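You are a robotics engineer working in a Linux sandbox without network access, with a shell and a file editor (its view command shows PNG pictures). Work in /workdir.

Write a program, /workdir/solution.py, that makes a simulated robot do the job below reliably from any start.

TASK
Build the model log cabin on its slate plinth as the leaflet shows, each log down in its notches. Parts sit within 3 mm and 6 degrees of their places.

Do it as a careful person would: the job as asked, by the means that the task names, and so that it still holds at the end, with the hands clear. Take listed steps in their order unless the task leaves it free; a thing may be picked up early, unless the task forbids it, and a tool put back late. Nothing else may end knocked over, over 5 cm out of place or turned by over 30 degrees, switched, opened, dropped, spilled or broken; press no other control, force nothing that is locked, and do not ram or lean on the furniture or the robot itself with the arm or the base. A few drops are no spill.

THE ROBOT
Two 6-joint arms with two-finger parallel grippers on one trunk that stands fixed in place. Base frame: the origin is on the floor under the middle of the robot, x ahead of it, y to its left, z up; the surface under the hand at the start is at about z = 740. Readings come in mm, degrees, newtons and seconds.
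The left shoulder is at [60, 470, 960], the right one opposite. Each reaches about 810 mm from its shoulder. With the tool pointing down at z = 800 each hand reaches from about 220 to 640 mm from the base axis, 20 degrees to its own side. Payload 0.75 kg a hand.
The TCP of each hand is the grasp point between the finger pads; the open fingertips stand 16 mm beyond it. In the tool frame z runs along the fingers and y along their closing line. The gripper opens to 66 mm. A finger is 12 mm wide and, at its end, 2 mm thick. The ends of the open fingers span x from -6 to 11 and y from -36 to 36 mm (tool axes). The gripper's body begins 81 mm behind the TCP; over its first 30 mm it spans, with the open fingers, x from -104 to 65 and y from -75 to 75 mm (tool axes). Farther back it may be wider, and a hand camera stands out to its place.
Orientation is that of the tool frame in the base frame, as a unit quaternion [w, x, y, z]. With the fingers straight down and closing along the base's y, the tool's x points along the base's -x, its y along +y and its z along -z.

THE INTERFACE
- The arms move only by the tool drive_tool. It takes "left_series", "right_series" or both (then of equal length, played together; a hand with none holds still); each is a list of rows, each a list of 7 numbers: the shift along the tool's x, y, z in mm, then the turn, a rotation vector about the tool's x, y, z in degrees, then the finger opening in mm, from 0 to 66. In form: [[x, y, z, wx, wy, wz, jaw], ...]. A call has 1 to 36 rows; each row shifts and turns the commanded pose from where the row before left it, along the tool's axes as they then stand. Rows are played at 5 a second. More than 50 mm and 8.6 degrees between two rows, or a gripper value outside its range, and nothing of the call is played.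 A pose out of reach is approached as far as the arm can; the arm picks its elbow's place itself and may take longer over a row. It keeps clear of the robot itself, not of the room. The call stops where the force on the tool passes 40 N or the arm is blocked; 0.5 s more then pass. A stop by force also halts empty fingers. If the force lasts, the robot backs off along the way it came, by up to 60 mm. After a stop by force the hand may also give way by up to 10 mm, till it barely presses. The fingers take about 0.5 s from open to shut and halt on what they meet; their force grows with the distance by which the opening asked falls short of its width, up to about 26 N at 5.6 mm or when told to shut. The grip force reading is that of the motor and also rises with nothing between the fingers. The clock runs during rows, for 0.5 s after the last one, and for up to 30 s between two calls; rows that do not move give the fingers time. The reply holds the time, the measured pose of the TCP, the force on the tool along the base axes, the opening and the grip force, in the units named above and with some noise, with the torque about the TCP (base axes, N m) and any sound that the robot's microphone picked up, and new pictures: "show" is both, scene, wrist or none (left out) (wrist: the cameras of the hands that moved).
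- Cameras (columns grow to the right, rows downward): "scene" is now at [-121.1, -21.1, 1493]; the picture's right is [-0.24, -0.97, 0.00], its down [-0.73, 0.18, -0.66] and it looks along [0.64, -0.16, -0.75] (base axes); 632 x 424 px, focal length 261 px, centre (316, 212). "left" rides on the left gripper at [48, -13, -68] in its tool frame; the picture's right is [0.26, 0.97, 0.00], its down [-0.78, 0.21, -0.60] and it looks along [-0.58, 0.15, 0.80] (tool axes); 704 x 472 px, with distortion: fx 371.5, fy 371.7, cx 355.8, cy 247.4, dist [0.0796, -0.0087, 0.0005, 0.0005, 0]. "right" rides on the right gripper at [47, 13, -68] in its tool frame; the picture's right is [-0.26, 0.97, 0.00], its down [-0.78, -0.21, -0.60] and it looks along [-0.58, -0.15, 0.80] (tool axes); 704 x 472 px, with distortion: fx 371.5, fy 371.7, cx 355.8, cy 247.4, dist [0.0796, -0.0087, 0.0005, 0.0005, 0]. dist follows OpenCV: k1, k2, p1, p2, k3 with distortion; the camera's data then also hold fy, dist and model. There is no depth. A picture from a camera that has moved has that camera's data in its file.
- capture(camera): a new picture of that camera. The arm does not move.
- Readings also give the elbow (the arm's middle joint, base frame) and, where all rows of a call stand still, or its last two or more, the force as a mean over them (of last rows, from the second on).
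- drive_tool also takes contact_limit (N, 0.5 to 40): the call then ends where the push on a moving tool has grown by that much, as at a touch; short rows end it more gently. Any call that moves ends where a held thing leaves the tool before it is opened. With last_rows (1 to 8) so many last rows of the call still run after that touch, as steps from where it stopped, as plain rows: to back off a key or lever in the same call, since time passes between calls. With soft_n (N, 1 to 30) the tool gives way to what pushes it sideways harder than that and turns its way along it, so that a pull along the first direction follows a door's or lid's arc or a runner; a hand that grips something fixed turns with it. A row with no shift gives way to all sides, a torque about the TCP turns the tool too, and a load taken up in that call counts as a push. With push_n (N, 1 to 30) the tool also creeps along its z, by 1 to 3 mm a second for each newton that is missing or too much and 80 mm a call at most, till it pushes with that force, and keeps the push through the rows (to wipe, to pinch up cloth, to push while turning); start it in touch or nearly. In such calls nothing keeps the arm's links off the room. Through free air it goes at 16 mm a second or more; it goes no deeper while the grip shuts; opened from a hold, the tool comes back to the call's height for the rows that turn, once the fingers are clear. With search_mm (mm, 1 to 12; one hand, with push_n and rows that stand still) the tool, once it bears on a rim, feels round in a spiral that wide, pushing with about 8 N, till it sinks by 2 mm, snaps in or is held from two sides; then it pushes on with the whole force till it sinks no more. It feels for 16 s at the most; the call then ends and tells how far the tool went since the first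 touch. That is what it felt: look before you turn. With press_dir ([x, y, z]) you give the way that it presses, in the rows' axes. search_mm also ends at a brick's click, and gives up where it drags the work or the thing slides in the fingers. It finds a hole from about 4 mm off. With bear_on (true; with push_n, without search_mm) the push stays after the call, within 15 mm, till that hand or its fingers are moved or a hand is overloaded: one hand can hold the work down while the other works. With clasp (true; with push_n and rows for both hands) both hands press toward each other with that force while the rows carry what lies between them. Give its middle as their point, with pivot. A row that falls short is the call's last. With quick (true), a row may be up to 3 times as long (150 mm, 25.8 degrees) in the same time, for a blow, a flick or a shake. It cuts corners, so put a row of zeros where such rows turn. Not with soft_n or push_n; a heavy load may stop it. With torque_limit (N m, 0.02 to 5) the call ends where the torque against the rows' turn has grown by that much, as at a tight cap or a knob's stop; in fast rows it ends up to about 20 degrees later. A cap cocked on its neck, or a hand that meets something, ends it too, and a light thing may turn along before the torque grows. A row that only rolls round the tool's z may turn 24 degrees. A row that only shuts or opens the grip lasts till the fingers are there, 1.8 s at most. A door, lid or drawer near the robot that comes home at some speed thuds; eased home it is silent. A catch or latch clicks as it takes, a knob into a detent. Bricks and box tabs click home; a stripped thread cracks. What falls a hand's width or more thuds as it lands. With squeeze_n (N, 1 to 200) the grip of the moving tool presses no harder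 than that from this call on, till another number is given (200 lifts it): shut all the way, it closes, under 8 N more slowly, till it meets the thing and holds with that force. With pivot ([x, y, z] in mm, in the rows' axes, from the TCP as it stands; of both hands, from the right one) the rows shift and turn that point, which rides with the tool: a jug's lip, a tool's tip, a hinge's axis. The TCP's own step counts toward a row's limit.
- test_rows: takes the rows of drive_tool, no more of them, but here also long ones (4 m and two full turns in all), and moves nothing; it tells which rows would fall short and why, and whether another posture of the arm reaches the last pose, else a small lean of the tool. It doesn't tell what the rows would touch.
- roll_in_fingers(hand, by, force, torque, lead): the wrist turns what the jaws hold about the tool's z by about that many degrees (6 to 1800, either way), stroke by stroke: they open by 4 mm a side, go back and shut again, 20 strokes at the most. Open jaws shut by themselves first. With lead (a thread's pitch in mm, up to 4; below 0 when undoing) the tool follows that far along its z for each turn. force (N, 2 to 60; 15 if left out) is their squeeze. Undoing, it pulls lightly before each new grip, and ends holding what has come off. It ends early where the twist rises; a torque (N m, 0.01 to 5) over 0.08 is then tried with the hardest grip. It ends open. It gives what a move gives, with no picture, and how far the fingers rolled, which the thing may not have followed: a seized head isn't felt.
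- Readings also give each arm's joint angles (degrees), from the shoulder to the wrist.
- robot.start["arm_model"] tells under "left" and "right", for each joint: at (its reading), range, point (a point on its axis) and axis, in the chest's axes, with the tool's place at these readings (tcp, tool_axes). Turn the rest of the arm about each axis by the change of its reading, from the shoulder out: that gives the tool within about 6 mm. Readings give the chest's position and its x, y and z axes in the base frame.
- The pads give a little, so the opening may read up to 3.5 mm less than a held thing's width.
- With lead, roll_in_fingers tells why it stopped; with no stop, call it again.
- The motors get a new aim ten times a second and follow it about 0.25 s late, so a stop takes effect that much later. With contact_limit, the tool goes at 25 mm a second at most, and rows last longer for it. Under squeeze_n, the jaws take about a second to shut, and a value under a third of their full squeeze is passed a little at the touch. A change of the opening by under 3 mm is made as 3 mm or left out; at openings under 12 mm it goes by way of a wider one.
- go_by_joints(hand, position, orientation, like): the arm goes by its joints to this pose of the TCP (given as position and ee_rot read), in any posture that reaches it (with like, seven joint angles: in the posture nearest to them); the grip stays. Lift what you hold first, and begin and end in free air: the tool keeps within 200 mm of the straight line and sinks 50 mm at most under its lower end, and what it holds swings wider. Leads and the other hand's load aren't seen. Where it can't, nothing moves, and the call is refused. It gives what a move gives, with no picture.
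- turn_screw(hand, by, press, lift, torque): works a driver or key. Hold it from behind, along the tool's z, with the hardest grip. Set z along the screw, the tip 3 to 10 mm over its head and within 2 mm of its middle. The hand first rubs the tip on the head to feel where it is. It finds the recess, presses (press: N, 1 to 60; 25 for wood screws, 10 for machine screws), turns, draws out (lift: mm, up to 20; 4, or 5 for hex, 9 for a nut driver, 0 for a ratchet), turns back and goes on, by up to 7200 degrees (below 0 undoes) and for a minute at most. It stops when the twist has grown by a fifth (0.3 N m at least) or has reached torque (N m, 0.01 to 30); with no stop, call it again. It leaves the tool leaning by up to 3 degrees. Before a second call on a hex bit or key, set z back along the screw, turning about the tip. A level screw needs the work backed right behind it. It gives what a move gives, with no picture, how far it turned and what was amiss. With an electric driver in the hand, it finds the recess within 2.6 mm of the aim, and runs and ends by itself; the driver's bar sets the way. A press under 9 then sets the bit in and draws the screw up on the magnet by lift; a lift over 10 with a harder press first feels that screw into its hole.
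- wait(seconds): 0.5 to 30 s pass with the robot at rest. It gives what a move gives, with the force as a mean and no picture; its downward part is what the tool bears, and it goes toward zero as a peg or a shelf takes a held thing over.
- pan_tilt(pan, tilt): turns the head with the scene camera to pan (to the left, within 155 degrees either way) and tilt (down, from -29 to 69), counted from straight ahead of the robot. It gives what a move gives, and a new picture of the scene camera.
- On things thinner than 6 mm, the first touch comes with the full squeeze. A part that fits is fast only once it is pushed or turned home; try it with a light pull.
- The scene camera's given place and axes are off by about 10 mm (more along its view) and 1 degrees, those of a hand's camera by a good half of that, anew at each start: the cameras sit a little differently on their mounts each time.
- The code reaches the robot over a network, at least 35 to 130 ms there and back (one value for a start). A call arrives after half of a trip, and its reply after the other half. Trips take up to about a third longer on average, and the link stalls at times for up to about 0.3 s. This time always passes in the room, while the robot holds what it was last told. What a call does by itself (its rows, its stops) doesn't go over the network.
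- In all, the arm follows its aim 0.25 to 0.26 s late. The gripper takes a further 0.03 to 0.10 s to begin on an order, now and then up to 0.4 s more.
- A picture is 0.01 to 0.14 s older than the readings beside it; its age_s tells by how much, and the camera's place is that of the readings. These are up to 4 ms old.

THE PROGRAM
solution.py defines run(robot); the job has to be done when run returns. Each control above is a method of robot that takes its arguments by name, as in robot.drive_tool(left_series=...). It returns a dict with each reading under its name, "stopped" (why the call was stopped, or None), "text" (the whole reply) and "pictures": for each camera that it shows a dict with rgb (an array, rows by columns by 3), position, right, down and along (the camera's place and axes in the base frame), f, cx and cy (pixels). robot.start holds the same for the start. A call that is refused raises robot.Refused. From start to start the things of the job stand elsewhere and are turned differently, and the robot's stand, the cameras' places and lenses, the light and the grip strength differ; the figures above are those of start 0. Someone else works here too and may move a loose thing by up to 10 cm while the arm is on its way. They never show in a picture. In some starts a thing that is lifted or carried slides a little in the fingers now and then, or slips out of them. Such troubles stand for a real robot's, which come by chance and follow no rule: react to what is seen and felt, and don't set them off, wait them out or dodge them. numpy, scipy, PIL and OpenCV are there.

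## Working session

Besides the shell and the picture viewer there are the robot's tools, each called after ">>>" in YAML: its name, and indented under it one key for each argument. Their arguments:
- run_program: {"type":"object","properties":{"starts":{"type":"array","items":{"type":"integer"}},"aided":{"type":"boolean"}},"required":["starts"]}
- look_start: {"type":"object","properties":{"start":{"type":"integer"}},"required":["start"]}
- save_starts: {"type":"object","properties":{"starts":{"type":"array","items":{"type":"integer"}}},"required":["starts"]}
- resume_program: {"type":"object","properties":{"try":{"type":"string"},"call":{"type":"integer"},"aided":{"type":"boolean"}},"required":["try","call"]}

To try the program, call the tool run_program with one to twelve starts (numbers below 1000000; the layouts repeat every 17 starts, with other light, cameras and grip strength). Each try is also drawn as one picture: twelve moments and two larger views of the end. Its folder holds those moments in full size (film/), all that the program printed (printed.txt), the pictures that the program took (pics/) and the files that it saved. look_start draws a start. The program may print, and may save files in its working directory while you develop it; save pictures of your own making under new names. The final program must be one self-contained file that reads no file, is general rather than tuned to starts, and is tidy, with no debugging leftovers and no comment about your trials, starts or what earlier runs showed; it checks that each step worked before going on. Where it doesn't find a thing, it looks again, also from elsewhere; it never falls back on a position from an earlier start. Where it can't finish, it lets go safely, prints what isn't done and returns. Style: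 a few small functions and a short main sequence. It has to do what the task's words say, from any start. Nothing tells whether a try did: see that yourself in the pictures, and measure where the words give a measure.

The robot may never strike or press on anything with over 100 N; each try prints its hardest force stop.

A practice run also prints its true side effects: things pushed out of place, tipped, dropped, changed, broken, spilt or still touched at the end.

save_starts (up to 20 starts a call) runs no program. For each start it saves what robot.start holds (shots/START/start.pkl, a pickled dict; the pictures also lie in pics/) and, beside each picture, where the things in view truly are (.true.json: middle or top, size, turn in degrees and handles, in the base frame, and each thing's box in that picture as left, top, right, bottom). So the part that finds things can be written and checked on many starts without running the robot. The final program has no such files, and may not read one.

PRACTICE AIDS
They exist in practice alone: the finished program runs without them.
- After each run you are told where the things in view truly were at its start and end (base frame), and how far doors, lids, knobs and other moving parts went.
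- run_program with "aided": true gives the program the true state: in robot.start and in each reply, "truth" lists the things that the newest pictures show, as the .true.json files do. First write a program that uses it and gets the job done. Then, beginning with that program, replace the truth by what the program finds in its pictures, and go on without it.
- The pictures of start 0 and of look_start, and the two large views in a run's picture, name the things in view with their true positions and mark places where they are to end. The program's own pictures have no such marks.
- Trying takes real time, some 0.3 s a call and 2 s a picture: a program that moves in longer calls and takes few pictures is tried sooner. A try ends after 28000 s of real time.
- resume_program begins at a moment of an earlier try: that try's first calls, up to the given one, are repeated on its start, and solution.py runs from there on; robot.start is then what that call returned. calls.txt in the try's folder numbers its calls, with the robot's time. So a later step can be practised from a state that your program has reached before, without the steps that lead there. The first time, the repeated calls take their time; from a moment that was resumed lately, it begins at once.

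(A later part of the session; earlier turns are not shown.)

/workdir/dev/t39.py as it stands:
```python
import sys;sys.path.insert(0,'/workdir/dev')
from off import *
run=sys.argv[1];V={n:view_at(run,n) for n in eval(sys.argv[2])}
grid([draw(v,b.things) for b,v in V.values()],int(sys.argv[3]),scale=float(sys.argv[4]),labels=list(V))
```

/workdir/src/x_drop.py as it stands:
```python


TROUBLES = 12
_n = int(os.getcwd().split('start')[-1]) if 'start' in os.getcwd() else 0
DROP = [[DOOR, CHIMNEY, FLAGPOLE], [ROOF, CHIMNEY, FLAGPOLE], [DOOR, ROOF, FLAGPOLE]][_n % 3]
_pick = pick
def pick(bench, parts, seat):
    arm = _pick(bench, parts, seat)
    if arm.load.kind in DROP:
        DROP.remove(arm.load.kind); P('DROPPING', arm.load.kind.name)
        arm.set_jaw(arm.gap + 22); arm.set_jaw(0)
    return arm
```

>>> run_program:
  starts: [61,62,64,66,67,69,72,75,77]
  aided: true

```text
start 61: the program ran to its end; ended at 3921 s after 2383 calls; force stops 0; side effects: none; picture: runs/035_start61/film.png
truly, at the start (base frame, mm): cabin plinth middle [462.0, -229.0, 757.0], turned -92.0 degrees; short log middle [326.0, -445.0, 759.0], turned -91.0 degrees; long log middle [327.0, 143.0, 759.0], turned -89.0 degrees; short log middle [378.0, -446.0, 759.0], turned -91.0 degrees; long log middle [379.0, 144.0, 759.0], turned -89.0 degrees; short log middle [430.0, -447.0, 759.0], turned -91.0 degrees; long log middle [431.0, 145.0, 759.0], turned -89.0 degrees; short log middle [482.0, -448.0, 759.0], turned -91.0 degrees; long log middle [483.0, 145.0, 759.0], turned -89.0 degrees; short log middle [534.0, -450.0, 759.0], turned -91.0 degrees; long log middle [524.0, 175.0, 759.0], turned 90.0 degrees; short log middle [586.0, -451.0, 759.0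], turned -91.0 degrees; long log middle [587.0, 146.0, 759.0], turned -89.0 degrees; gable middle [323.0, -599.0, 772.0], turned -91.0 degrees; gable middle [375.0, -600.0, 772.0], turned -91.0 degrees; long log middle [486.0, 10.0, 759.0], turned -173.0 degrees
truly, at the end (base frame, mm): cabin plinth middle [462.0, -229.0, 757.0], turned -92.0 degrees; short log middle [472.0, -287.0, 767.0], turned 178.0 degrees; long log middle [513.0, -231.0, 777.0], turned -91.0 degrees; short log middle [475.0, -172.0, 767.0], turned 178.0 degrees; long log middle [433.0, -229.0, 777.0], turned 89.0 degrees; short log middle [471.0, -289.0, 787.0], turned 179.0 degrees; long log middle [512.0, -230.0, 797.0], turned -90.0 degrees; short log middle [472.0, -289.0, 806.0], turned 0.0 degrees; long log middle [432.0, -231.0, 797.0], turned -90.0 degrees; short log middle [471.0, -173.0, 806.0], turned -180.0 degrees; long log middle [511.0, -230.0, 816.0], turned 91.0 degrees; short log middle [473.0, -173.0, 787.0], turned 179.0 degrees; long log middle [431.0, -232.0, 816.0], turned -89.0 degrees; gable middle [469.0, -173.0, 839.0], turned 2.0 degrees; long log middle [470.0, -231.0, 851.0], turned 92.0 degrees; toy door middle [416.0, -228.0, 786.0], turned -92.0 degrees
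Trouble: the fingers missed the short log
Trouble: the right hand lost its part
Trouble: the right hand lost its part
Trouble: the right hand lost its part
The cabin is built.

start 62: the program ran to its end; ended at 3646 s after 2344 calls; force stops 0; side effects: none; picture: runs/035_start62/film.png
truly, at the start (base frame, mm): cabin plinth middle [409.0, -223.0, 757.0], turned -169.0 degrees; short log middle [280.0, -438.0, 759.0], turned -90.0 degrees; long log middle [262.0, 171.0, 759.0], turned -90.0 degrees; short log middle [332.0, -438.0, 759.0], turned -90.0 degrees; long log middle [314.0, 171.0, 759.0], turned -90.0 degrees; short log middle [384.0, -438.0, 759.0], turned -90.0 degrees; long log middle [366.0, 170.0, 759.0], turned -90.0 degrees; short log middle [436.0, -438.0, 759.0], turned -90.0 degrees; long log middle [418.0, 170.0, 759.0], turned -90.0 degrees; short log middle [488.0, -438.0, 759.0], turned -90.0 degrees; long log middle [470.0, 170.0, 759.0], turned -90.0 degrees; short log middle [540.0, -438.0, 759.0], turned -90.0 degrees; long log middle [580.0, 166.0, 750.0], turned 82.0 degrees; gable middle [280.0, -592.0, 772.0], turned -90.0 degrees; gable middle [332.0, -592.0, 772.0], turned -90.0 degrees; long log middle [391.0, 48.0, 759.0], turned 0.0 degrees
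truly, at the end (base frame, mm): cabin plinth middle [409.0, -223.0, 757.0], turned -169.0 degrees; short log middle [468.0, -224.0, 806.0], turned -79.0 degrees; long log middle [418.0, -274.0, 797.0], turned -170.0 degrees; short log middle [354.0, -245.0, 806.0], turned -80.0 degrees; long log middle [403.0, -195.0, 777.0], turned -169.0 degrees; short log middle [354.0, -246.0, 767.0], turned -80.0 degrees; long log middle [404.0, -195.0, 797.0], turned 10.0 degrees; short log middle [468.0, -224.0, 767.0], turned -80.0 degrees; long log middle [418.0, -274.0, 816.0], turned -169.0 degrees; short log middle [354.0, -246.0, 787.0], turned -80.0 degrees; long log middle [403.0, -196.0, 816.0], turned -170.0 degrees; short log middle [468.0, -225.0, 787.0], turned -80.0 degrees; gable middle [354.0, -246.0, 839.0], turned 101.0 degrees; gable middle [468.0, -225.0, 839.0], turned -80.0 degrees; long log middle [418.0, -274.0, 777.0], turned -169.0 degrees; toy door middle [401.0, -178.0, 786.0], turned -170.0 degrees
Trouble: the fingers missed the long log
Trouble: the right hand lost its part
Trouble: the right hand lost its part
Trouble: the right hand lost its part
Trouble: a flagpole is out of place
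The cabin is built.

start 64: the program ran to its end; ended at 3092 s after 1996 calls; force stops 0; side effects: none; picture: runs/035_start64/film.png
truly, at the start (base frame, mm): cabin plinth middle [398.0, -229.0, 757.0], turned -91.0 degrees; short log middle [230.0, -438.0, 759.0], turned -90.0 degrees; long log middle [210.0, 176.0, 759.0], turned -91.0 degrees; short log middle [282.0, -438.0, 759.0], turned -90.0 degrees; long log middle [263.0, 218.0, 759.0], turned 100.0 degrees; short log middle [334.0, -438.0, 759.0], turned -90.0 degrees; long log middle [314.0, 174.0, 759.0], turned -91.0 degrees; short log middle [386.0, -438.0, 759.0], turned -90.0 degrees; long log middle [366.0, 173.0, 759.0], turned -91.0 degrees; short log middle [438.0, -438.0, 759.0], turned -90.0 degrees; long log middle [418.0, 172.0, 759.0], turned -91.0 degrees; short log middle [490.0, -438.0, 759.0], turned -90.0 degrees; long log middle [470.0, 171.0, 759.0], turned -91.0 degrees; gable middle [230.0, -592.0, 772.0], turned -90.0 degrees; gable middle [282.0, -592.0, 772.0], turned -90.0 degrees; long log middle [381.0, 50.0, 759.0], turned 172.0 degrees
truly, at the end (base frame, mm): cabin plinth middle [398.0, -229.0, 757.0], turned -91.0 degrees; long log middle [370.0, -228.0, 797.0], turned 88.0 degrees; short log middle [412.0, -171.0, 787.0], turned 179.0 degrees; long log middle [370.0, -228.0, 777.0], turned -92.0 degrees; short log middle [408.0, -287.0, 787.0], turned 179.0 degrees; short log middle [409.0, -287.0, 767.0], turned 179.0 degrees; short log middle [412.0, -171.0, 767.0], turned 179.0 degrees; long log middle [450.0, -230.0, 777.0], turned -92.0 degrees; toy door middle [352.0, -227.0, 786.0], turned -91.0 degrees; cabin roof middle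 [411.0, -230.0, 857.0], turned -91.0 degrees; toy chimney middle [410.0, -282.0, 899.0], turned 89.0 degrees; toy flagpole middle [548.0, -59.0, 745.0], turned -52.0 degrees; short log board middle [360.0, -515.0, 744.0], turned -90.0 degrees; long log board middle [340.0, 114.0, 754.0], turned -91.0 degrees; log cabin leaflet middle [636.0, -279.0, 873.0], turned -91.0 degrees
Trouble: the long log is not where it was
Trouble: the right hand lost its part
Trouble: the right hand lost its part
Trouble: the right hand lost its part
Trouble: there is no way to grip the flagpole
Trouble: there is no way to grip the flagpole
Trouble: there is no way to grip the flagpole
Not in place: flagpole

start 66: the program ran to its end; ended at 2849 s after 2051 calls; force stops 0; side effects: none; picture: runs/035_start66/film.png
truly, at the start (base frame, mm): cabin plinth middle [382.0, -184.0, 757.0], turned 6.0 degrees; short log middle [280.0, -438.0, 759.0], turned -90.0 degrees; long log middle [272.0, 145.0, 759.0], turned -87.0 degrees; short log middle [332.0, -438.0, 759.0], turned -90.0 degrees; long log middle [324.0, 148.0, 759.0], turned -87.0 degrees; short log middle [384.0, -438.0, 759.0], turned -90.0 degrees; long log middle [376.0, 150.0, 759.0], turned -87.0 degrees; short log middle [436.0, -438.0, 759.0], turned -90.0 degrees; long log middle [427.0, 153.0, 759.0], turned -87.0 degrees; short log middle [488.0, -438.0, 759.0], turned -90.0 degrees; long log middle [479.0, 155.0, 759.0], turned -87.0 degrees; short log middle [540.0, -438.0, 759.0], turned -90.0 degrees; long log middle [564.0, 161.0, 758.0], turned 126.0 degrees; gable middle [280.0, -592.0, 772.0], turned -90.0 degrees; gable middle [332.0, -592.0, 772.0], turned -90.0 degrees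; long log middle [461.0, 41.0, 759.0], turned -3.0 degrees
truly, at the end (base frame, mm): cabin plinth middle [382.0, -184.0, 757.0], turned 6.0 degrees; short log middle [323.0, -178.0, 806.0], turned -84.0 degrees; long log middle [376.0, -132.0, 777.0], turned -174.0 degrees; long log middle [384.0, -212.0, 777.0], turned -174.0 degrees; long log middle [376.0, -132.0, 797.0], turned -174.0 degrees; short log middle [322.0, -179.0, 767.0], turned -84.0 degrees; long log middle [376.0, -132.0, 816.0], turned -174.0 degrees; long log middle [384.0, -212.0, 816.0], turned 6.0 degrees; short log middle [322.0, -178.0, 787.0], turned -84.0 degrees; long log middle [380.0, -171.0, 851.0], turned -174.0 degrees; gable middle [323.0, -178.0, 839.0], turned 96.0 degrees; long log middle [384.0, -212.0, 797.0], turned 6.0 degrees; toy door middle [387.0, -231.0, 786.0], turned -174.0 degrees; cabin roof middle [381.0, -172.0, 857.0], turned 6.0 degrees; toy chimney middle [432.0, -167.0, 899.0], turned 96.0 degrees; toy flagpole middle [293.0, -266.0, 823.0], turned 134.0 degrees
Trouble: the right hand lost its part
Trouble: the right hand lost its part
Trouble: the right hand lost its part
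The cabin is built.

start 67: the program ran to its end; ended at 1498 s after 1187 calls; force stops 1, the hardest at 45 N; side effects: none; picture: runs/035_start67/film.png
truly, at the start (base frame, mm): cabin plinth middle [447.0, -215.0, 757.0], turned -97.0 degrees; short log middle [278.0, -434.0, 759.0], turned -94.0 degrees; long log middle [270.0, 148.0, 759.0], turned -87.0 degrees; short log middle [330.0, -437.0, 759.0], turned -94.0 degrees; long log middle [322.0, 150.0, 759.0], turned -87.0 degrees; short log middle [382.0, -441.0, 759.0], turned -94.0 degrees; long log middle [374.0, 152.0, 759.0], turned -87.0 degrees; short log middle [434.0, -444.0, 759.0], turned -94.0 degrees; long log middle [426.0, 155.0, 759.0], turned -87.0 degrees; short log middle [486.0, -447.0, 759.0], turned -94.0 degrees; long log middle [478.0, 157.0, 759.0], turned -87.0 degrees; short log middle [538.0, -450.0, 759.0], turned -94.0 degrees; long log middle [530.0, 159.0, 759.0], turned -87.0 degrees; gable middle [269.0, -588.0, 772.0], turned -94.0 degrees; gable middle [320.0, -591.0, 772.0], turned -94.0 degrees; long log middle [405.0, 32.0, 759.0], turned 3.0 degrees
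truly, at the end (base frame, mm): cabin plinth middle [447.0, -215.0, 757.0], turned -97.0 degrees; short log middle [464.0, -157.0, 807.0], turned 175.0 degrees; long log middle [419.0, -212.0, 777.0], turned -96.0 degrees; short log middle [453.0, -274.0, 807.0], turned 174.0 degrees; long log middle [499.0, -219.0, 797.0], turned -96.0 degrees; short log middle [452.0, -274.0, 767.0], turned 173.0 degrees; long log middle [419.0, -211.0, 797.0], turned -96.0 degrees; short log middle [466.0, -159.0, 767.0], turned 173.0 degrees; long log middle [517.0, -419.0, 759.0], turned 31.0 degrees; short log middle [453.0, -274.0, 787.0], turned 174.0 degrees; long log middle [478.0, 157.0, 759.0], turned -87.0 degrees; short log middle [465.0, -158.0, 787.0], turned 174.0 degrees; long log middle [530.0, 159.0, 759.0], turned -87.0 degrees; gable middle [268.0, -588.0, 772.0], turned -93.0 degrees; gable middle [320.0, -591.0, 772.0], turned -93.0 degrees; long log middle [498.0, -221.0, 777.0], turned 84.0 degrees
Trouble: the long log does not show in the hand
Trouble: the long log does not show in the hand
Trouble: the long log does not go in
Trouble: the right arm stopped: stopped in row 1 (right hand): the force on the tool passed its limit at 45 N (the readings are from after the stop); the commanded pose is now the measured one
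Not in place: long log, long log, door, gable, gable, long log, roof, chimney, flagpole

start 69: the program ran to its end; ended at 2887 s after 1905 calls; force stops 0; side effects: none; picture: runs/035_start69/film.png
truly, at the start (base frame, mm): cabin plinth middle [416.0, -189.0, 757.0], turned -5.0 degrees; short log middle [270.0, -458.0, 759.0], turned -88.0 degrees; long log middle [261.0, 145.0, 759.0], turned -85.0 degrees; short log middle [322.0, -456.0, 759.0], turned -88.0 degrees; long log middle [313.0, 149.0, 759.0], turned -85.0 degrees; short log middle [374.0, -455.0, 759.0], turned -88.0 degrees; long log middle [365.0, 154.0, 759.0], turned -85.0 degrees; short log middle [426.0, -453.0, 759.0], turned -88.0 degrees; long log middle [417.0, 159.0, 759.0], turned -85.0 degrees; short log middle [478.0, -451.0, 759.0], turned -88.0 degrees; long log middle [468.0, 164.0, 759.0], turned -85.0 degrees; short log middle [530.0, -449.0, 759.0], turned -88.0 degrees; long log middle [520.0, 168.0, 759.0], turned -85.0 degrees; gable middle [276.0, -612.0, 772.0], turned -88.0 degrees; gable middle [327.0, -610.0, 772.0], turned -88.0 degrees; long log middle [402.0, 35.0, 759.0], turned 5.0 degrees
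truly, at the end (base frame, mm): cabin plinth middle [416.0, -189.0, 757.0], turned -5.0 degrees; short log middle [358.0, -172.0, 806.0], turned 85.0 degrees; long log middle [419.0, -137.0, 777.0], turned 175.0 degrees; long log middle [420.0, -137.0, 797.0], turned 175.0 degrees; short log middle [359.0, -172.0, 787.0], turned 85.0 degrees; long log middle [413.0, -216.0, 797.0], turned 176.0 degrees; short log middle [474.0, -181.0, 787.0], turned 85.0 degrees; long log middle [420.0, -136.0, 816.0], turned -5.0 degrees; short log middle [359.0, -172.0, 767.0], turned 85.0 degrees; long log middle [413.0, -217.0, 816.0], turned 175.0 degrees; short log middle [474.0, -182.0, 767.0], turned 85.0 degrees; long log middle [417.0, -176.0, 851.0], turned -4.0 degrees; gable middle [358.0, -172.0, 839.0], turned -95.0 degrees; long log middle [412.0, -217.0, 777.0], turned -5.0 degrees; toy door middle [412.0, -235.0, 786.0], turned -5.0 degrees; cabin roof middle [417.0, -177.0, 858.0], turned -4.0 degrees
Trouble: the right hand lost its part
Trouble: the right hand lost its part
Trouble: the right hand lost its part
The cabin is built.

start 72: the program ran to its end; ended at 5832 s after 3114 calls; force stops 0; side effects: none; picture: runs/035_start72/film.png
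truly, at the start (base frame, mm): cabin plinth middle [431.0, -220.0, 757.0], turned -89.0 degrees; short log middle [280.0, -438.0, 759.0], turned -90.0 degrees; long log middle [270.0, 191.0, 759.0], turned -92.0 degrees; short log middle [332.0, -438.0, 759.0], turned -90.0 degrees; long log middle [322.0, 189.0, 759.0], turned -92.0 degrees; short log middle [384.0, -438.0, 759.0], turned -90.0 degrees; long log middle [374.0, 187.0, 759.0], turned -92.0 degrees; short log middle [436.0, -438.0, 759.0], turned -90.0 degrees; long log middle [426.0, 185.0, 759.0], turned -92.0 degrees; short log middle [488.0, -438.0, 759.0], turned -90.0 degrees; long log middle [478.0, 183.0, 759.0], turned -92.0 degrees; short log middle [540.0, -438.0, 759.0], turned -90.0 degrees; long log middle [565.0, 228.0, 758.0], turned -71.0 degrees; gable middle [280.0, -592.0, 772.0], turned -90.0 degrees; gable middle [332.0, -592.0, 772.0], turned -90.0 degrees; long log middle [395.0, 64.0, 759.0], turned -2.0 degrees
truly, at the end (base frame, mm): cabin plinth middle [429.0, -229.0, 757.0], turned -86.0 degrees; short log middle [442.0, -166.0, 806.0], turned -176.0 degrees; long log middle [483.0, -224.0, 777.0], turned -86.0 degrees; short log middle [451.0, -282.0, 806.0], turned -176.0 degrees; long log middle [485.0, -222.0, 797.0], turned -86.0 degrees; short log middle [446.0, -285.0, 767.0], turned -176.0 degrees; long log middle [407.0, -226.0, 816.0], turned 94.0 degrees; short log middle [438.0, -170.0, 767.0], turned -176.0 degrees; long log middle [405.0, -228.0, 797.0], turned 94.0 degrees; short log middle [449.0, -284.0, 787.0], turned -176.0 degrees; long log middle [487.0, -221.0, 816.0], turned 94.0 degrees; short log middle [440.0, -168.0, 787.0], turned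 -176.0 degrees; long log middle [448.0, -222.0, 851.0], turned 94.0 degrees; gable middle [443.0, -165.0, 839.0], turned 4.0 degrees; gable middle [452.0, -281.0, 839.0], turned 3.0 degrees; long log middle [403.0, -229.0, 777.0], turned 94.0 degrees
Trouble: the right hand lost its part
Trouble: the right hand lost its part
Trouble: the flagpole does not show in the hand
Trouble: a part has come out of place
Trouble: no short log is to be seen
Trouble: the fingers missed the door
Trouble: the fingers missed the door
Trouble: the fingers missed the door
Not in place: short log, short log, long log, long log, short log, short log, long log, long log, short log, short log, long log, long log, door, gable, gable, long log, roof, chimney, flagpole

start 75: the program ran to its end; ended at 2143 s after 1380 calls; force stops 0; side effects: none; picture: runs/035_start75/film.png
truly, at the start (base frame, mm): cabin plinth middle [371.0, -173.0, 757.0], turned 4.0 degrees; short log middle [230.0, -388.0, 759.0], turned -90.0 degrees; long log middle [225.0, 198.0, 759.0], turned -89.0 degrees; short log middle [282.0, -388.0, 759.0], turned -90.0 degrees; long log middle [275.0, 279.0, 759.0], turned 92.0 degrees; short log middle [334.0, -388.0, 759.0], turned -90.0 degrees; long log middle [329.0, 201.0, 759.0], turned -89.0 degrees; short log middle [386.0, -388.0, 759.0], turned -90.0 degrees; long log middle [381.0, 202.0, 759.0], turned -89.0 degrees; short log middle [438.0, -388.0, 759.0], turned -90.0 degrees; long log middle [433.0, 203.0, 759.0], turned -89.0 degrees; short log middle [490.0, -388.0, 759.0], turned -90.0 degrees; long log middle [557.0, 219.0, 750.0], turned 85.0 degrees; gable middle [230.0, -542.0, 772.0], turned -90.0 degrees;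 gable middle [282.0, -542.0, 772.0], turned -90.0 degrees; long log middle [418.0, 94.0, 759.0], turned -179.0 degrees
truly, at the end (base frame, mm): cabin plinth middle [371.0, -173.0, 757.0], turned 4.0 degrees; short log middle [313.0, -165.0, 807.0], turned -86.0 degrees; long log middle [374.0, -201.0, 817.0], turned -176.0 degrees; short log middle [428.0, -157.0, 807.0], turned -86.0 degrees; long log middle [373.0, -201.0, 797.0], turned -176.0 degrees; short log middle [428.0, -158.0, 787.0], turned -86.0 degrees; long log middle [368.0, -121.0, 797.0], turned 4.0 degrees; short log middle [428.0, -157.0, 767.0], turned -86.0 degrees; long log middle [367.0, -121.0, 817.0], turned 4.0 degrees; short log middle [313.0, -165.0, 767.0], turned -86.0 degrees; long log middle [367.0, -121.0, 777.0], turned 4.0 degrees; short log middle [313.0, -164.0, 787.0], turned -86.0 degrees; long log middle [557.0, 219.0, 750.0], turned 85.0 degrees; gable middle [230.0, -542.0, 772.0], turned -90.0 degrees; gable middle [282.0, -542.0, 772.0], turned -90.0 degrees; long log middle [373.0, -200.0, 777.0], turned -176.0 degrees
Trouble: the right hand lost its part
Trouble: there is no way to grip the door
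Trouble: there is no way to grip the door
Trouble: there is no way to grip the door
Not in place: door, gable, gable, long log, roof, chimney, flagpole

start 77: the program ran to its end; ended at 1993 s after 1301 calls; force stops 0; side effects: none; picture: runs/035_start77/film.png
truly, at the start (base frame, mm): cabin plinth middle [401.0, -227.0, 757.0], turned -86.0 degrees; short log middle [230.0, -438.0, 759.0], turned -90.0 degrees; long log middle [218.0, 160.0, 759.0], turned -88.0 degrees; short log middle [282.0, -438.0, 759.0], turned -90.0 degrees; long log middle [270.0, 162.0, 759.0], turned -88.0 degrees; short log middle [334.0, -438.0, 759.0], turned -90.0 degrees; long log middle [322.0, 165.0, 759.0], turned -88.0 degrees; short log middle [386.0, -438.0, 759.0], turned -90.0 degrees; long log middle [374.0, 167.0, 759.0], turned -88.0 degrees; short log middle [438.0, -438.0, 759.0], turned -90.0 degrees; long log middle [418.0, 228.0, 759.0], turned -82.0 degrees; short log middle [490.0, -438.0, 759.0], turned -90.0 degrees; long log middle [478.0, 171.0, 759.0], turned -88.0 degrees; gable middle [230.0, -592.0, 772.0], turned -90.0 degrees; gable middle [282.0, -592.0, 772.0], turned -90.0 degrees; long log middle [354.0, 44.0, 759.0], turned 2.0 degrees
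truly, at the end (base frame, mm): cabin plinth middle [401.0, -227.0, 757.0], turned -86.0 degrees; short log middle [409.0, -168.0, 807.0], turned -176.0 degrees; long log middle [372.0, -229.0, 797.0], turned -86.0 degrees; short log middle [417.0, -283.0, 807.0], turned -176.0 degrees; long log middle [373.0, -229.0, 777.0], turned -86.0 degrees; short log middle [418.0, -283.0, 767.0], turned -176.0 degrees; long log middle [453.0, -223.0, 797.0], turned -86.0 degrees; short log middle [409.0, -167.0, 767.0], turned -176.0 degrees; long log middle [453.0, -223.0, 817.0], turned -86.0 degrees; short log middle [417.0, -283.0, 787.0], turned -175.0 degrees; long log middle [373.0, -229.0, 817.0], turned -86.0 degrees; short log middle [409.0, -168.0, 787.0], turned -175.0 degrees; long log middle [478.0, 172.0, 759.0], turned -88.0 degrees; gable middle [230.0, -592.0, 772.0], turned -90.0 degrees; gable middle [282.0, -592.0, 772.0], turned -90.0 degrees; long log middle [453.0, -222.0, 777.0], turned 94.0 degrees
Trouble: the right hand lost its part
Trouble: there is no way to grip the door
Trouble: there is no way to grip the door
Trouble: there is no way to grip the door
Not in place: door, gable, gable, long log, roof, chimney, flagpole
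```

```bash
cd /workdir/dev; export OMP_NUM_THREADS=1 OPENBLAS_NUM_THREADS=1
python score.py 035 | cut -c1-330; grep -n "STEP 10" -A400 ../runs/035_start67/out.txt | grep -v "creep\|slack\|explain\|sides\|resync\|-left_\|-right_\|-chest\|-head" | cut -c1-175 | head -60
```

```text
035_start61 L10 END [] call 2383 | retries [] | straightened 19 | passes 8
   MINE 0.8 0.6 1.3 0.4 0.8 1.0 0.5 0.4 0.2 0.8 0.4 0.5 0.7 0.6 0.9 1.0 0.3 1.6 0.5
   TRUE 0.6 1.5 1.5 1.6 2.1 3.7 2.6 3.7 1.8 5.6 3.6 5.1 - 2.0 7.5 4.6 - - - | yaw<=4 tilt<=0
   5:fingers missed short log call 550 ; 16:right hand lost its part call 1582 ; 17:right hand lost its part call 1772 ; 18:right hand lost its part call 2168
035_start62 L11 END [] call 2344 | retries [2] | straightened 20 | passes 6
   MINE 0.1 0.3 0.2 1.1 0.2 0.9 0.4 0.7 0.4 0.1 0.6 0.4 0.4 0.6 0.3 0.9 0.8 0.5 0.4
   TRUE 0.6 0.4 1.2 1.0 0.6 1.1 1.2 0.8 1.4 0.7 1.3 1.0 - 1.1 1.4 0.9 - - - | yaw<=1 tilt<=0
   10:fingers missed long log call 876 ; 12:right hand lost its part call 1157 ; 16:right hand lost its part call 1644 ; 18:right hand lost its part call 1911 ; 18:a flagpole is out of place call 2163
035_start64 L13 END ['flagpole'] call 1996 | retries [] | straightened 18 | passes 1
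   MINE 0.8 0.4 1.9 0.3 0.7 0.4 0.9 0.4 0.7 0.2 1.2 0.7 0.4 0.7 1.1 0.5 1.0 1.2 -
   TRUE 0.5 0.8 0.6 0.6 1.3 0.8 0.6 0.6 0.7 1.0 0.8 1.2 - 1.3 1.4 0.7 - - - | yaw<=1 tilt<=0
   10:long log is not where it was call 807 ; 16:right hand lost its part call 1399 ; 17:right hand lost its part call 1578 ; 18:right hand lost its part call 1766 ; 18:there is no way to grip flagpole call 1846 ; 18:there is no way to grip flagpole call 1918 ; 18:there is no way to grip flagpole call 1990
035_start66 L15 END [] call 2051 | retries [17] | straightened 19 | passes 5
   MINE 0.3 0.4 0.4 0.3 0.7 0.9 0.6 0.3 0.4 0.3 0.3 0.6 0.8 0.6 0.5 0.7 0.9 0.5 0.3
   TRUE 1.4 1.6 0.6 1.0 1.5 1.1 0.6 1.0 0.8 0.7 0.8 1.2 - 1.1 1.0 1.2 - - - | yaw<=0 tilt<=0
   12:right hand lost its part call 1018 ; 17:right hand lost its part call 1561 ; 18:right hand lost its part call 1869
035_start67 L16 END ['long log', 'long log', 'door', 'gable', 'gable', 'long | retries [5, 10, 10, 10, 10] | straightened 10 | passes 1
   MINE 0.4 0.3 0.7 0.7 1.3 1.0 0.5 0.7 0.7 0.3 - - - - - - - - -
   TRUE 0.4 0.5 1.2 0.6 0.9 1.6 2.4 0.8 0.9 3.0 3.5 1.5 - - - - - - - | yaw<=2 tilt<=0
   10:long log does not show in hand call 906 ; 10:long log does not show in hand call 1015 ; 10:long log does not go in call 1127 ; 10:right arm stopped: stopped in row 1 (right hand): force on tool passed
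035_start69 L1 END [] call 1905 | retries [] | straightened 19 | passes 3
   MINE 0.7 0.6 0.7 0.3 0.5 0.3 0.3 0.9 0.5 0.7 1.1 0.4 0.4 0.5 0.5 0.6 0.6 0.7 0.4
   TRUE 0.9 0.6 1.6 1.6 1.2 0.6 0.7 1.0 1.3 1.5 1.1 0.9 - 1.5 1.7 1.0 - - - | yaw<=1 tilt<=0
   12:right hand lost its part call 1018 ; 17:right hand lost its part call 1528 ; 18:right hand lost its part call 1722
035_start72 L4 END ['short log', 'short log', 'long log', 'long log', 'shor | retries [] | straightened 19 | passes 4
   MINE 3.2 1.7 0.7 2.6 1.9 1.8 0.5 2.0 1.5 1.7 0.7 2.1 7.7 1.7 1.9 2.7 2.9 3.3 7.8
   TRUE 1.3 0.9 2.2 2.0 3.4 3.1 4.4 4.8 6.5 5.8 5.8 7.0 - 7.0 7.3 8.5 - - - | yaw<=1 tilt<=0
   12:right hand lost its part call 1054 ; 17:right hand lost its part call 1569 ; 18:flagpole does not show in hand call 1766 ; 18:a part has come out of place call 1922 ; 0:no short log is to be seen call 2282 ; 0:fingers missed door call 2559 ; 0:fingers missed door call 2832 ; 0:fingers missed door call 3108
035_start75 L7 END ['door', 'gable', 'gable', 'long log', 'roof', 'chimney' | retries [7] | straightened 12 | passes 4
   MINE 0.6 0.4 0.7 0.5 0.8 0.3 0.8 0.4 0.5 0.9 0.4 0.8 - - - - - - -
   TRUE 0.5 0.8 0.6 0.9 1.4 1.1 0.8 0.4 0.5 0.8 0.6 1.1 - - - - - - - | yaw<=0 tilt<=0
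   12:right hand lost its part call 1129 ; 12:there is no way to grip door call 1214 ; 12:there is no way to grip door call 1294 ; 12:there is no way to grip door call 1374
035_start77 L9 END ['door', 'gable', 'gable', 'long log', 'roof', 'chimney' | retries [5] | straightened 12 | passes 2
   MINE 0.6 0.7 1.1 0.8 0.1 0.4 0.9 1.2 0.4 0.1 0.8 0.8 - - - - - - -
   TRUE 1.3 1.3 1.4 0.4 1.1 0.5 0.6 1.3 1.1 0.5 0.6 0.4 - - - - - - - | yaw<=1 tilt<=0
   12:right hand lost its part call 1056 ; 12:there is no way to grip door call 1141 ; 12:there is no way to grip door call 1218 ; 12:there is no way to grip door call 1295
767:STEP 10 long log call 810 time 1097.7 cpu 136 05:27:34
768-plan left long log [422.73 155.94 758.65] cost 12.1 grip 85 jaw 36 [-43.26  57.84  63.68  -0.97  59.88  45.44] [ 0. -0. -1.] cant 0
770-  seen 0.62 [   7.02    1.1     0.44    6.28 -134.85   -0.12] call 814
771-plan left long log [429.75 157.04 759.09] cost 11.9 grip 115 jaw 36 [-42.65  58.56  62.15  -0.98  60.7   46.3 ] [-0. -0. -1.] cant 0
773-  seen 0.65 [ 0.15 -4.92  0.   -0.   -0.   -0.02] call 818
788-  gap 18.9 19.7
799-  seating inf direct inf onward 8.0
800-pass cost 13.2 grip 4 [ -31.76   48.27  106.7  -116.32   67.45   55.22] [51.96 51.5  75.81 81.18 42.01 -5.57] [353.78  86.4  852.02]
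801-  hold 0.57 0.57 [-1.67 -0.04 -1.18 -0.23  0.11 -0.01] [-0.28  0.82  0.84  0.15  0.02  0.1   0.01] call 848
814-  gap 18.0 19.7
823-  seating 0.0 direct 0.0 onward 19.0
825-  watch [ -78.76   61.93   59.8    77.87   43.27 -103.23] [-87.24 290.57  10.54]
826-  cabin 0.78 [ 0.53 -0.04  0.18  0.07 -0.02 -0.01] [-0.31 -0.56 -0.6   0.01 -0.28  0.18]
827-  hold 0.25 0.31 [-19.68  -0.22  -0.88  -0.22   0.26   1.34] call 876
828-  aim: vs nominal [-19.43  -0.22  -1.71  -0.22   0.38   1.34] seat [0. 0. 0. 0. 0. 0.] part [-15.98  -2.32  37.8   -0.97  -0.83  -1.71] rise 39.1
834-    sink 1.4 -> 10.6 owed 1.5 caught 0 [ 0.24 -0.24  0.    0.29 -0.44 -0.24] [0. 0.] [5.0, 3.5, -0.7]
835-    sink 1.4 -> 10.3 owed 2.6 caught 0 [-0.28 -0.43  0.    0.3  -0.28 -0.24] [0. 0.] [5.9, 2.8, -0.8]
836-    sink 1.4 -> 7.8 owed 0.0 caught 0 [ 1.12 -0.12  0.    0.22 -0.35 -0.23] [0. 0.] [6.5, 3.4, -1.3]
837-    sink 1.4 -> 7.6 owed 1.3 caught 0 [ 1.02 -0.2   0.    0.31 -0.28 -0.23] [0. 0.] [5.2, 2.7, -1.4]
838-    sink 1.4 -> 7.5 owed 2.6 caught 0 [ 0.1  -0.1   0.    0.08 -0.02  0.03] [0. 0.] [4.5, 3.3, -0.5]
839-    sink 1.4 -> 6.2 owed 0.0 caught 0 [-0.28  0.12  0.    0.02  0.23  0.2 ] [0. 0.] [6.0, 3.1, -0.3]
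840-    sink 1.4 -> 5.5 owed 0.7 caught 0 [-0.46  0.32  0.    0.02  0.23  0.12] [0. 0.] [6.2, 2.8, -0.8]
841-    sink 1.4 -> 5.2 owed 1.8 caught 0 [-0.78  0.12  0.   -0.06  0.32  0.12] [0. 0.] [3.9, 3.7, 2.0]
842-    sink 1.0 -> 4.8 owed 2.4 caught 0 [-0.69  0.02  0.   -0.13  0.4   0.13] [0. 0.] [3.8, 1.4, 1.4]
843-    sink 0.4 -> 4.0 owed 0.0 caught 1 [-0.71  0.04  0.   -0.12  0.56  0.13] [0. 0.] [4.9, 3.0, 0.9]
844-    sink 1.4 -> 3.2 owed 0.6 caught 0 [-0.24  0.14  0.   -0.2   0.49  0.22] [0. 0.] [5.8, 3.2, 1.5]
845-    sink 1.4 -> 3.2 owed 2.0 caught 0 [-0.24  0.14  0.   -0.2   0.49  0.22] [0. 0.] [3.3, 2.6, 1.0]
846-    sink 0.8 -> 3.2 owed 2.8 caught 0 [-0.37  0.03  0.   -0.35  0.66  0.23] [0. 0.] [1.9, 2.5, 2.1]
847-    sink 0.1 -> 3.2 owed 2.9 caught 1 [-0.47 -0.07  0.   -0.35  0.66  0.23] [0. 0.] [3.2, 1.2, 1.8]
848-    sink 0.1 -> 2.7 owed 2.4 caught 2 [ 0.75  0.01  0.   -0.3   0.26 -0.02] [0. 0.] [-4.0, -1.1, 2.0]
849-  SUNK 2.7 caught 3 [ 0.75  0.01  0.   -0.3   0.26 -0.02]
850-  cabin 0.77 [-0.28 -0.21  0.31 -0.09  0.03  0.08] [-0.25 -0.35 -1.22  0.03 -0.49  0.07]
851-  hold 0.24 0.24 [-1.47  0.05  2.8  -0.21 -8.87  0.27] call 898
860-TROUBLE the long log does not show in the hand call 906 
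863:STEP 10 long log call 912 time 1222.1 cpu 143 05:30:06
864-  seating 0.2 direct 0.0 onward 19.0
866-  watch [ -78.34   61.7    59.8    77.51   43.04 -102.41] [-94.01 287.78   7.72]
867-  cabin 0.78 [ 0.49 -0.25  0.29  0.07  0.03 -0.  ] [-0.08 -0.35 -0.6   0.03 -0.26  0.21]
868-  hold 0.36 0.36 [-2.45 -0.11 -0.49 -0.22 -1.41  0.34] call 917
869-  aim: vs nominal [-21.88  -0.33  -2.2   -0.46  -1.03   1.68] seat [ 0. -0.  0.  0.  0.  0.] part [ 1.72 -0.48 40.44 -0.33  1.21 -1.05] rise 42.2
882-    sink 1.4 -> 9.1 owed 0.0 caught 0 [0.23 0.26 0.   0.44 0.04 0.08] [0. 0.] [0.0, 0.4, 1.1]
883-    sink 1.4 -> 8.8 owed 1.1 caught 0 [-0.28 -0.16  0.    0.2   0.14  0.01] [0. 0.] [1.8, 0.8, 2.1]
884-    sink 1.4 -> 7.3 owed 0.0 caught 0 [0.32 0.25 0.   0.21 0.14 0.02] [0. 0.] [1.4, 0.6, 2.3]
885-    sink 1.4 -> 6.2 owed 0.0 caught 0 [ 0.47  0.05  0.    0.21  0.14 -0.14] [0. 0.] [-0.2, 0.8, 1.4]
886-    sink 1.4 -> 5.6 owed 0.8 caught 0 [-0.37 -0.15  0.    0.13  0.23 -0.06] [0. 0.] [1.0, 0.9, 2.2]
887-    sink 1.4 -> 5.2 owed 1.8 caught 0 [-0.58 -0.33  0.    0.07  0.47 -0.14] [0. 0.] [0.8, 1.0, 3.4]
888-    sink 1.0 -> 4.9 owed 2.5 caught 0 [-0.48 -0.53  0.    0.07  0.47 -0.14] [0. 0.] [1.3, 0.2, 3.6]
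889-    sink 0.3 -> 4.3 owed 2.2 caught 1 [-0.38 -0.53  0.    0.07  0.47 -0.13] [0. 0.] [2.8, 0.6, 3.4]
890-    sink 0.6 -> 3.9 owed 2.5 caught 0 [-0.3  -0.54  0.   -0.09  0.49 -0.13] [0. 0.] [2.0, 0.9, 3.4]
891-    sink 0.3 -> 2.0 owed 0.0 caught 1 [ 0.96  0.29  0.    0.22  0.14 -0.13] [0. 0.] [-2.9, -1.0, 2.8]
892-    sink 1.4 -> 1.5 owed 0.9 caught 0 [ 1.18  0.39  0.    0.29  0.06 -0.13] [0. 0.] [-4.0, -3.1, 4.3]
893-  SUNK 1.5 caught 0 [ 1.18  0.39  0.    0.29  0.06 -0.13]
894-  cabin 0.77 [ 0.55 -0.08  0.19  0.04 -0.03 -0.13] [-0.1  -0.56 -0.52  0.07 -0.27  0.24]
895-  hold 0.37 0.37 [-0.14  0.1  -0.79  0.13 -4.01  0.1 ] call 942
896-  aim: vs nominal [-22.01  -0.23  -2.99  -0.39  -5.05   1.77] seat [ 0.02 -0.15  0.    0.    0.    0.  ] part [ 0.3  -0.91  2.14  0.15  3.7  -0.07] rise 7.3
905-  cabin 0.77 [ 0.45 -0.06  0.24  0.02  0.05 -0.01] [-0.04 -0.33 -0.68  0.02 -0.3   0.18]
906-  hold 0.40 0.40 [-0.16  0.06 -0.45 -0.07  1.08 -0.35] call 952
907-  aim: vs nominal [-22.18  -0.17  -3.45  -0.46  -3.96   1.42] seat [-0.06 -0.22  0.    0.    0.    0.  ] part [ 0.88 -1.36 37.69 -0.16  2.47  0.28] rise 41.2
916-    sink 1.4 -> 11.3 owed 0.9 caught 0 [-1.4  -0.97  0.   -0.33  0.14  0.09] [0. 0.] [-4.6, -3.7, 0.8]
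917-    sink 1.4 -> 11.4 owed 2.4 caught 0 [-2.36 -1.77  0.   -0.55  0.56  0.08] [0. 0.] [-0.3, -0.1, 2.0]
```

```bash
cd /workdir/dev; export OMP_NUM_THREADS=1 OPENBLAS_NUM_THREADS=1; grep -n "sides\|^survey\|seen" ../runs/035_start67/out.txt | cut -c1-260 | sed -n '1p;9,16p;33,42p'; python t39.py 035_start67 "[814,818,847,848,875,876]" 3 .75
```

```text
39:survey leaflet 0.73 | roof 0.76 | chimney 0.78 | door 0.74 | flagpole 0.74 | gable 0.67 | long log 0.75 | long log 0.79 | gable 0.77 | long log 0.75 | long log 0.80 | short log 0.78 | short log 0.77 | short log 0.80 | short log 0.80 | short log 0.79 | long 
47:  sides short log [0.8  0.75 0.66 0.79] [-4.51 -4.07 -3.91 -3.99] [ 1.    0.71 -0.   -0.71] 0
48:  sides short log [0.78 0.75 0.66 0.79] [-4.43 -4.15 -3.96 -4.04] [ 1.    0.71  0.   -0.71] 0
49:  sides long log [0.77 0.74 0.65 0.77] [-4.61 -4.14 -3.92 -4.09] [ 1.    0.71 -0.   -0.71] 0
50:  sides long log [0.75 0.74 0.62 0.74] [-4.53 -3.94 -3.82 -3.98] [ 1.    0.71 -0.   -0.71] 0
51:  sides long log [0.78 0.78 0.71 0.74] [-4.68 -4.01 -3.75 -4.01] [ 1.    0.71 -0.   -0.71] 0
52:  sides short log [0.75 0.69 0.71 0.77] [-4.55 -4.26 -3.76 -4.09] [ 1.    0.71  0.   -0.65] 0
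55:  sides short log [0.81 0.81 0.59 0.8 ] [-4.5  -3.94 -3.94 -3.95] [ 1.    0.71 -0.   -0.71] 0
56:  seen 0.81 [-0.05 -1.08  0.    0.    0.   -0.18] call 78
704:  sides short log [0.81 0.79 0.57 0.81] [-4.82 -4.22 -4.15 -4.25] [ 1.    0.71  0.   -0.71] 0
705:  seen 0.81 [ 0.32 -0.36  0.    0.   -0.    0.05] call 747
769:  sides long log [0.63 0.64 0.53 0.62] [-5.21 -4.88 -5.86 -5.97] [ 1.    0.71 -0.   -0.71] 3
770:  seen 0.62 [   7.02    1.1     0.44    6.28 -134.85   -0.12] call 814
772:  sides long log [0.65 0.66 0.66 0.52] [-6.06 -5.63 -5.07 -5.95] [-0.71 -1.   -0.71 -0.  ] 0
773:  seen 0.65 [ 0.15 -4.92  0.   -0.   -0.   -0.02] call 818
```

View /workdir/dev/v.png

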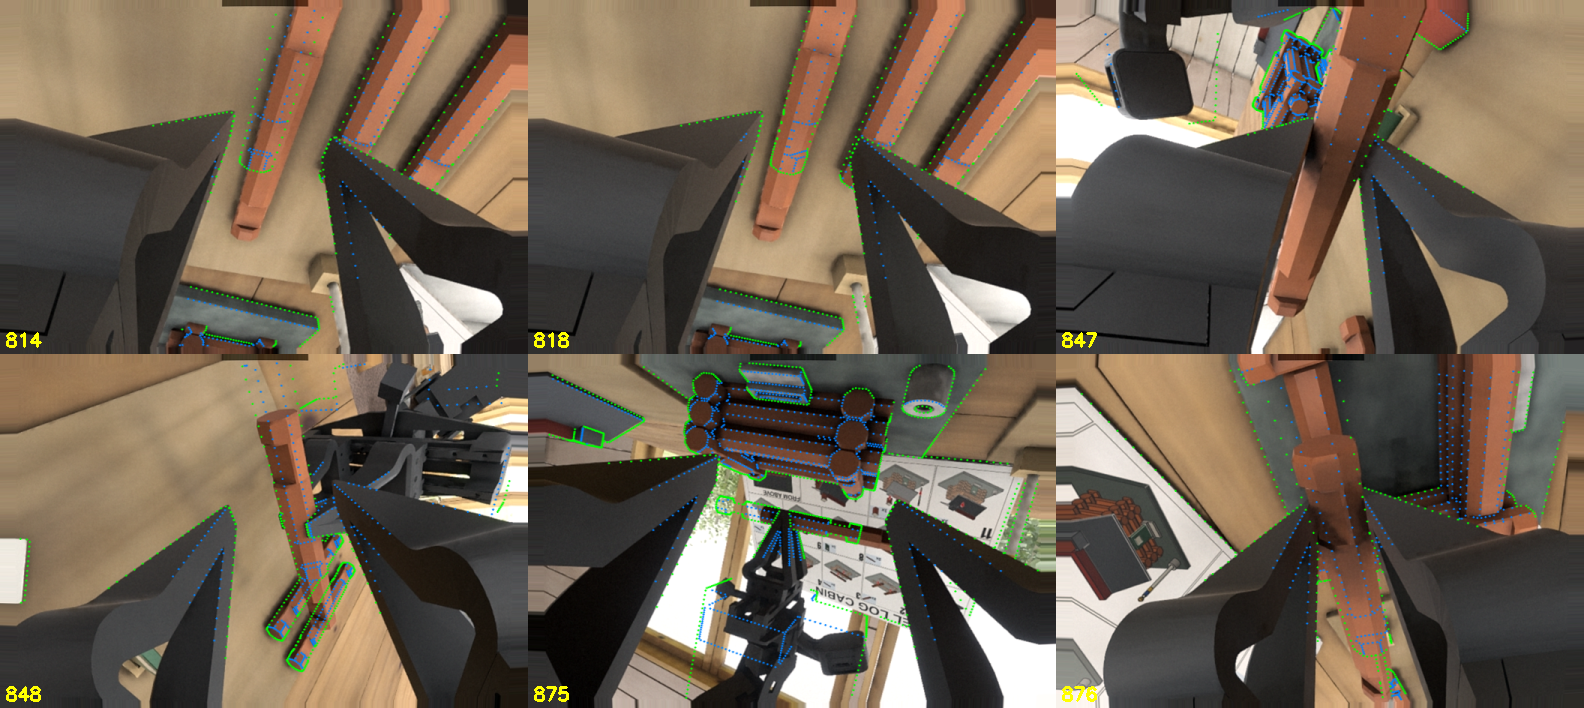

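```bash
cd /workdir/dev
F="creep\|slack\|explain\|sides\|resync\|left_\|right_\|chest\|head\|route\|watch"; grep -n "STEP 17" -A700 ../runs/035_start61/out.txt | grep -v "$F\|sink\|cabin\|seen\|gap" | cut -c1-165 | head -48
```

```text
1532:STEP 17 chimney call 1742 time 2631.3 cpu 329 05:53:52
1533-plan right chimney [377.2  21.9 749.3] cost 1.7 grip 17 jaw 42 [ 65.36  59.62  58.26 -35.98  51.3   71.53] [ 0.49  0.09 -0.87] cant 0
1559-DROPPING chimney
1560-TROUBLE the right hand lost its part call 1772 
1570-plinth 0.78 [-0.46  0.34  0.02 -0.03  0.01 -0.06]
1571-INSPECT 16 roof 0.77 0.83 [-0.02  0.26  0.1  -0.05  0.24 -0.29] off 0.3 rise 0.5 call 1800
1572-  ALL 0.6 0.7 1.0 0.4 0.8 0.8 0.2 0.3 0.6 0.1 0.2 0.6 1.0 0.7 0.7 1.4 0.3 tilt [-0.   -0.03] z 740.0
1591-survey leaflet 0.80 | chimney 0.76
1606-survey leaflet 0.80 | chimney 0.76
1621-survey leaflet 0.80 | chimney 0.76
1636-survey leaflet 0.80 | chimney 0.76
1651-survey leaflet 0.80 | chimney 0.76
1666-survey leaflet 0.80 | chimney 0.76
1681-survey leaflet 0.78 | chimney 0.76
1696-survey leaflet 0.78 | chimney 0.76
1711-survey leaflet 0.78 | chimney 0.76
1714-survey leaflet 0.79 | chimney 0.76 | flagpole 0.73
1715:STEP 17 chimney call 2030 time 3359.4 cpu 516 06:06:10
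1716-plan left chimney [387.89  27.38 760.19] cost 12.2 grip 31 jaw 38 [-60.4   55.67  74.57  44.04  34.59 -83.94] [ 0.53 -0.13 -0.84] cant 0
1739-  seating inf direct inf onward 8.0
1740-pass cost 14.2 grip 13 [ -42.89   68.56   69.8  -105.81   85.48  123.97] [51.61 29.18 91.34 22.9  42.1  63.96] [314.64 -35.52 865.92]
1741-  hold 0.63 0.63 [-1.13  0.11  0.4  -0.04  0.7   0.05] [ 0.72 -0.42  0.39  0.07 -0.14 -0.02 -0.01] call 2061
1762-  seating 0.0 direct 0.0 onward 18.0
1766-  hold 0.73 0.74 [-0.05  0.1   0.65 -0.03 -0.11  0.14] call 2088
1767-  aim: vs nominal [-0.6   0.1   1.17 -0.03 -0.18  0.14] seat [ 0.18  0.2  -0.12 -0.05  0.24 -0.19] part [ 1.84 -2.52 43.54 -0.6  -0.21 -0.81] rise 43.9
1787-  SUNK 0.9 caught 0 [-0.71 -0.78  0.   -0.08  0.17  0.22]
1789-  hold 0.73 0.73 [ 0.57  0.06 -0.46  0.1   0.52  0.01] call 2109
1790-  aim: vs nominal [-0.02  0.16  0.71  0.07  0.33  0.15] seat [-0.29  0.31 -0.12 -0.05  0.24 -0.14] part [-0.61  0.23  0.81 -0.41  0.28 -0.51] rise 1.0
1793-  STRAIGHTENED [ 0.04  0.15  0.19 -0.39  0.16  0.06]
1808-INSPECT 17 chimney 0.81 0.83 [-0.12  0.49  0.12 -0.16  0.07  0.21] off 0.6 rise 0.2 call 2133
1809-  ALL 0.7 0.9 1.0 0.4 0.9 0.9 0.3 0.3 0.7 0.2 0.2 0.6 0.9 0.8 0.7 1.3 0.7 0.6 tilt [ 0.   -0.03] z 740.0
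1812-STEP 18 flagpole call 2136 time 3505.2 cpu 521 06:08:31
1813-plan right flagpole [572.65 -22.99 749.3 ] cost 2.9 grip 7 jaw 24 [40.87 59.63 51.49  1.75 26.49 -8.83] [ 0.51  0.49 -0.71] cant 0
1841-DROPPING flagpole
1842-TROUBLE the right hand lost its part call 2168 
1851-plinth 0.79 [ 0.4  -0.09  0.03 -0.03 -0.    0.01]
1852-INSPECT 17 chimney 0.80 0.83 [-0.14  0.46  0.14 -0.1   0.11  0.18] off 0.5 rise 0.2 call 2194
1853-  ALL 0.7 0.9 1.1 0.5 1.0 0.9 0.4 0.3 0.8 0.2 0.2 0.6 0.9 0.8 0.7 1.3 0.7 0.5 tilt [ 0.01 -0.01] z 740.0
1859-survey leaflet 0.81 | flagpole 0.77
1860-STEP 18 flagpole call 2245 time 3705.6 cpu 533 06:11:16
1861-plan right flagpole [572.58 -22.57 776.41] cost 33.3 grip 28 jaw 15 [ 50.61  74.49  48.12 -71.36  52.4   20.  ] [ 0.8  -0.16 -0.58] cant 0
1889-  seating 3140.1 direct 3099.0 onward 9.1
1890-pass cost 15.6 grip 7 [ 52.24  47.99  78.05  70.8   28.97 103.6 ] [-25.74  67.26  74.84 -95.89 102.68 139.97] [356.11  50.1  864.66]
1892-  hold 0.48 0.52 [-2.27  0.07 10.52 -0.13 11.93  0.17] [-0.38 -0.05  1.1  -0.12 -0.05  0.05  0.02] call 2281
1916-  seating 1.1 direct 1.1 onward 9.7
1920-  hold 0.66 0.66 [ 2.39  0.16 -2.65  0.13  1.21 -0.05] call 2311
1921-  aim: vs nominal [ 1.57  0.16 -1.89  0.13  0.58 -0.05] seat [0. 0. 0. 0. 0. 0.] part [-4.13 -3.75 49.85 -1.17  1.24 -0.21] rise 50.0
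1946-  SUNK 1.8 caught 0 [ 0.42 -0.81  0.   -0.22 -0.04 -0.12]
```

```bash
cd /workdir/dev; export OMP_NUM_THREADS=1 OPENBLAS_NUM_THREADS=1; F="creep\|slack\|explain\|sides\|resync\|left_\|right_\|chest\|head"; sed -n '1862,2000p' ../runs/035_start61/out.txt | grep -v "$F\|sink\|hold\|aim" | cut -c1-150; python t39.py 035_start61 "[n for n in shots(run) if 2245<n<2315]" 3 .7
```

```text
  route right 11 leeway -1.2 need -2.0 short -0.8
  seen 0.64 [ 2.37  0.39 -0.    0.   -0.   -0.78] call 2249
  gap 6.6 8.2
  seating 3140.1 direct 3099.0 onward 9.1
pass cost 15.6 grip 7 [ 52.24  47.99  78.05  70.8   28.97 103.6 ] [-25.74  67.26  74.84 -95.89 102.68 139.97] [356.11  50.1  864.66]
  route right 8 leeway -4.2 need -6.4 short -2.3
  gap 5.9 8.2
  seating 1.1 direct 1.1 onward 9.7
  watch [ 57.07  -6.88 133.27 -50.18  25.99  63.09] [ -53.29 -232.49  -64.8 ]
  cabin 0.75 [ 0.35  0.01 -0.2  -0.04 -0.03 -0.07] [ 0.15 -0.83 -0.03 -0.03  0.    0.27]
  SUNK 1.8 caught 0 [ 0.42 -0.81  0.   -0.22 -0.04 -0.12]
  cabin 0.76 [ 0.89  0.15  0.6   0.07  0.01 -0.19] [ 1.68 -0.44  1.43 -0.19  0.42  0.33]
  STRAIGHTENED [ 0.2   0.16  0.07  0.39 -0.13 -0.03]
INSPECT 18 flagpole 0.74 0.79 [-0.01 -0.29  0.16  0.04  0.04  0.12] off 0.4 rise 0.2 call 2362
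  ALL 0.2 1.1 1.7 1.4 1.4 1.5 0.7 0.6 1.6 0.6 1.2 0.2 1.0 0.6 0.2 0.9 3.6 0.8 0.4 tilt [ 0.04 -0.  ] z 740.0
INSPECT 18 flagpole 0.75 0.80 [-0.02 -0.47 -0.09  0.02  0.05  0.06] off 0.5 rise -0.1 call 2371
  ALL 0.3 1.4 1.8 1.5 1.5 1.9 0.9 0.7 1.8 0.7 1.3 0.2 1.0 0.6 0.2 0.8 3.7 1.1 0.5 tilt [ 0.04 -0.01] z 740.1
INSPECT 17 chimney 0.80 0.82 [ 1.55 -0.06  0.05 -0.03  0.13  4.34] off 1.6 rise 0.1 call 2377
  ALL 0.4 1.4 1.8 1.5 1.5 1.9 0.8 0.6 1.8 0.7 1.2 0.3 1.0 0.7 0.1 0.8 4.1 1.6 0.5 tilt [ 0.04 -0.02] z 740.0
END [] call 2383
```

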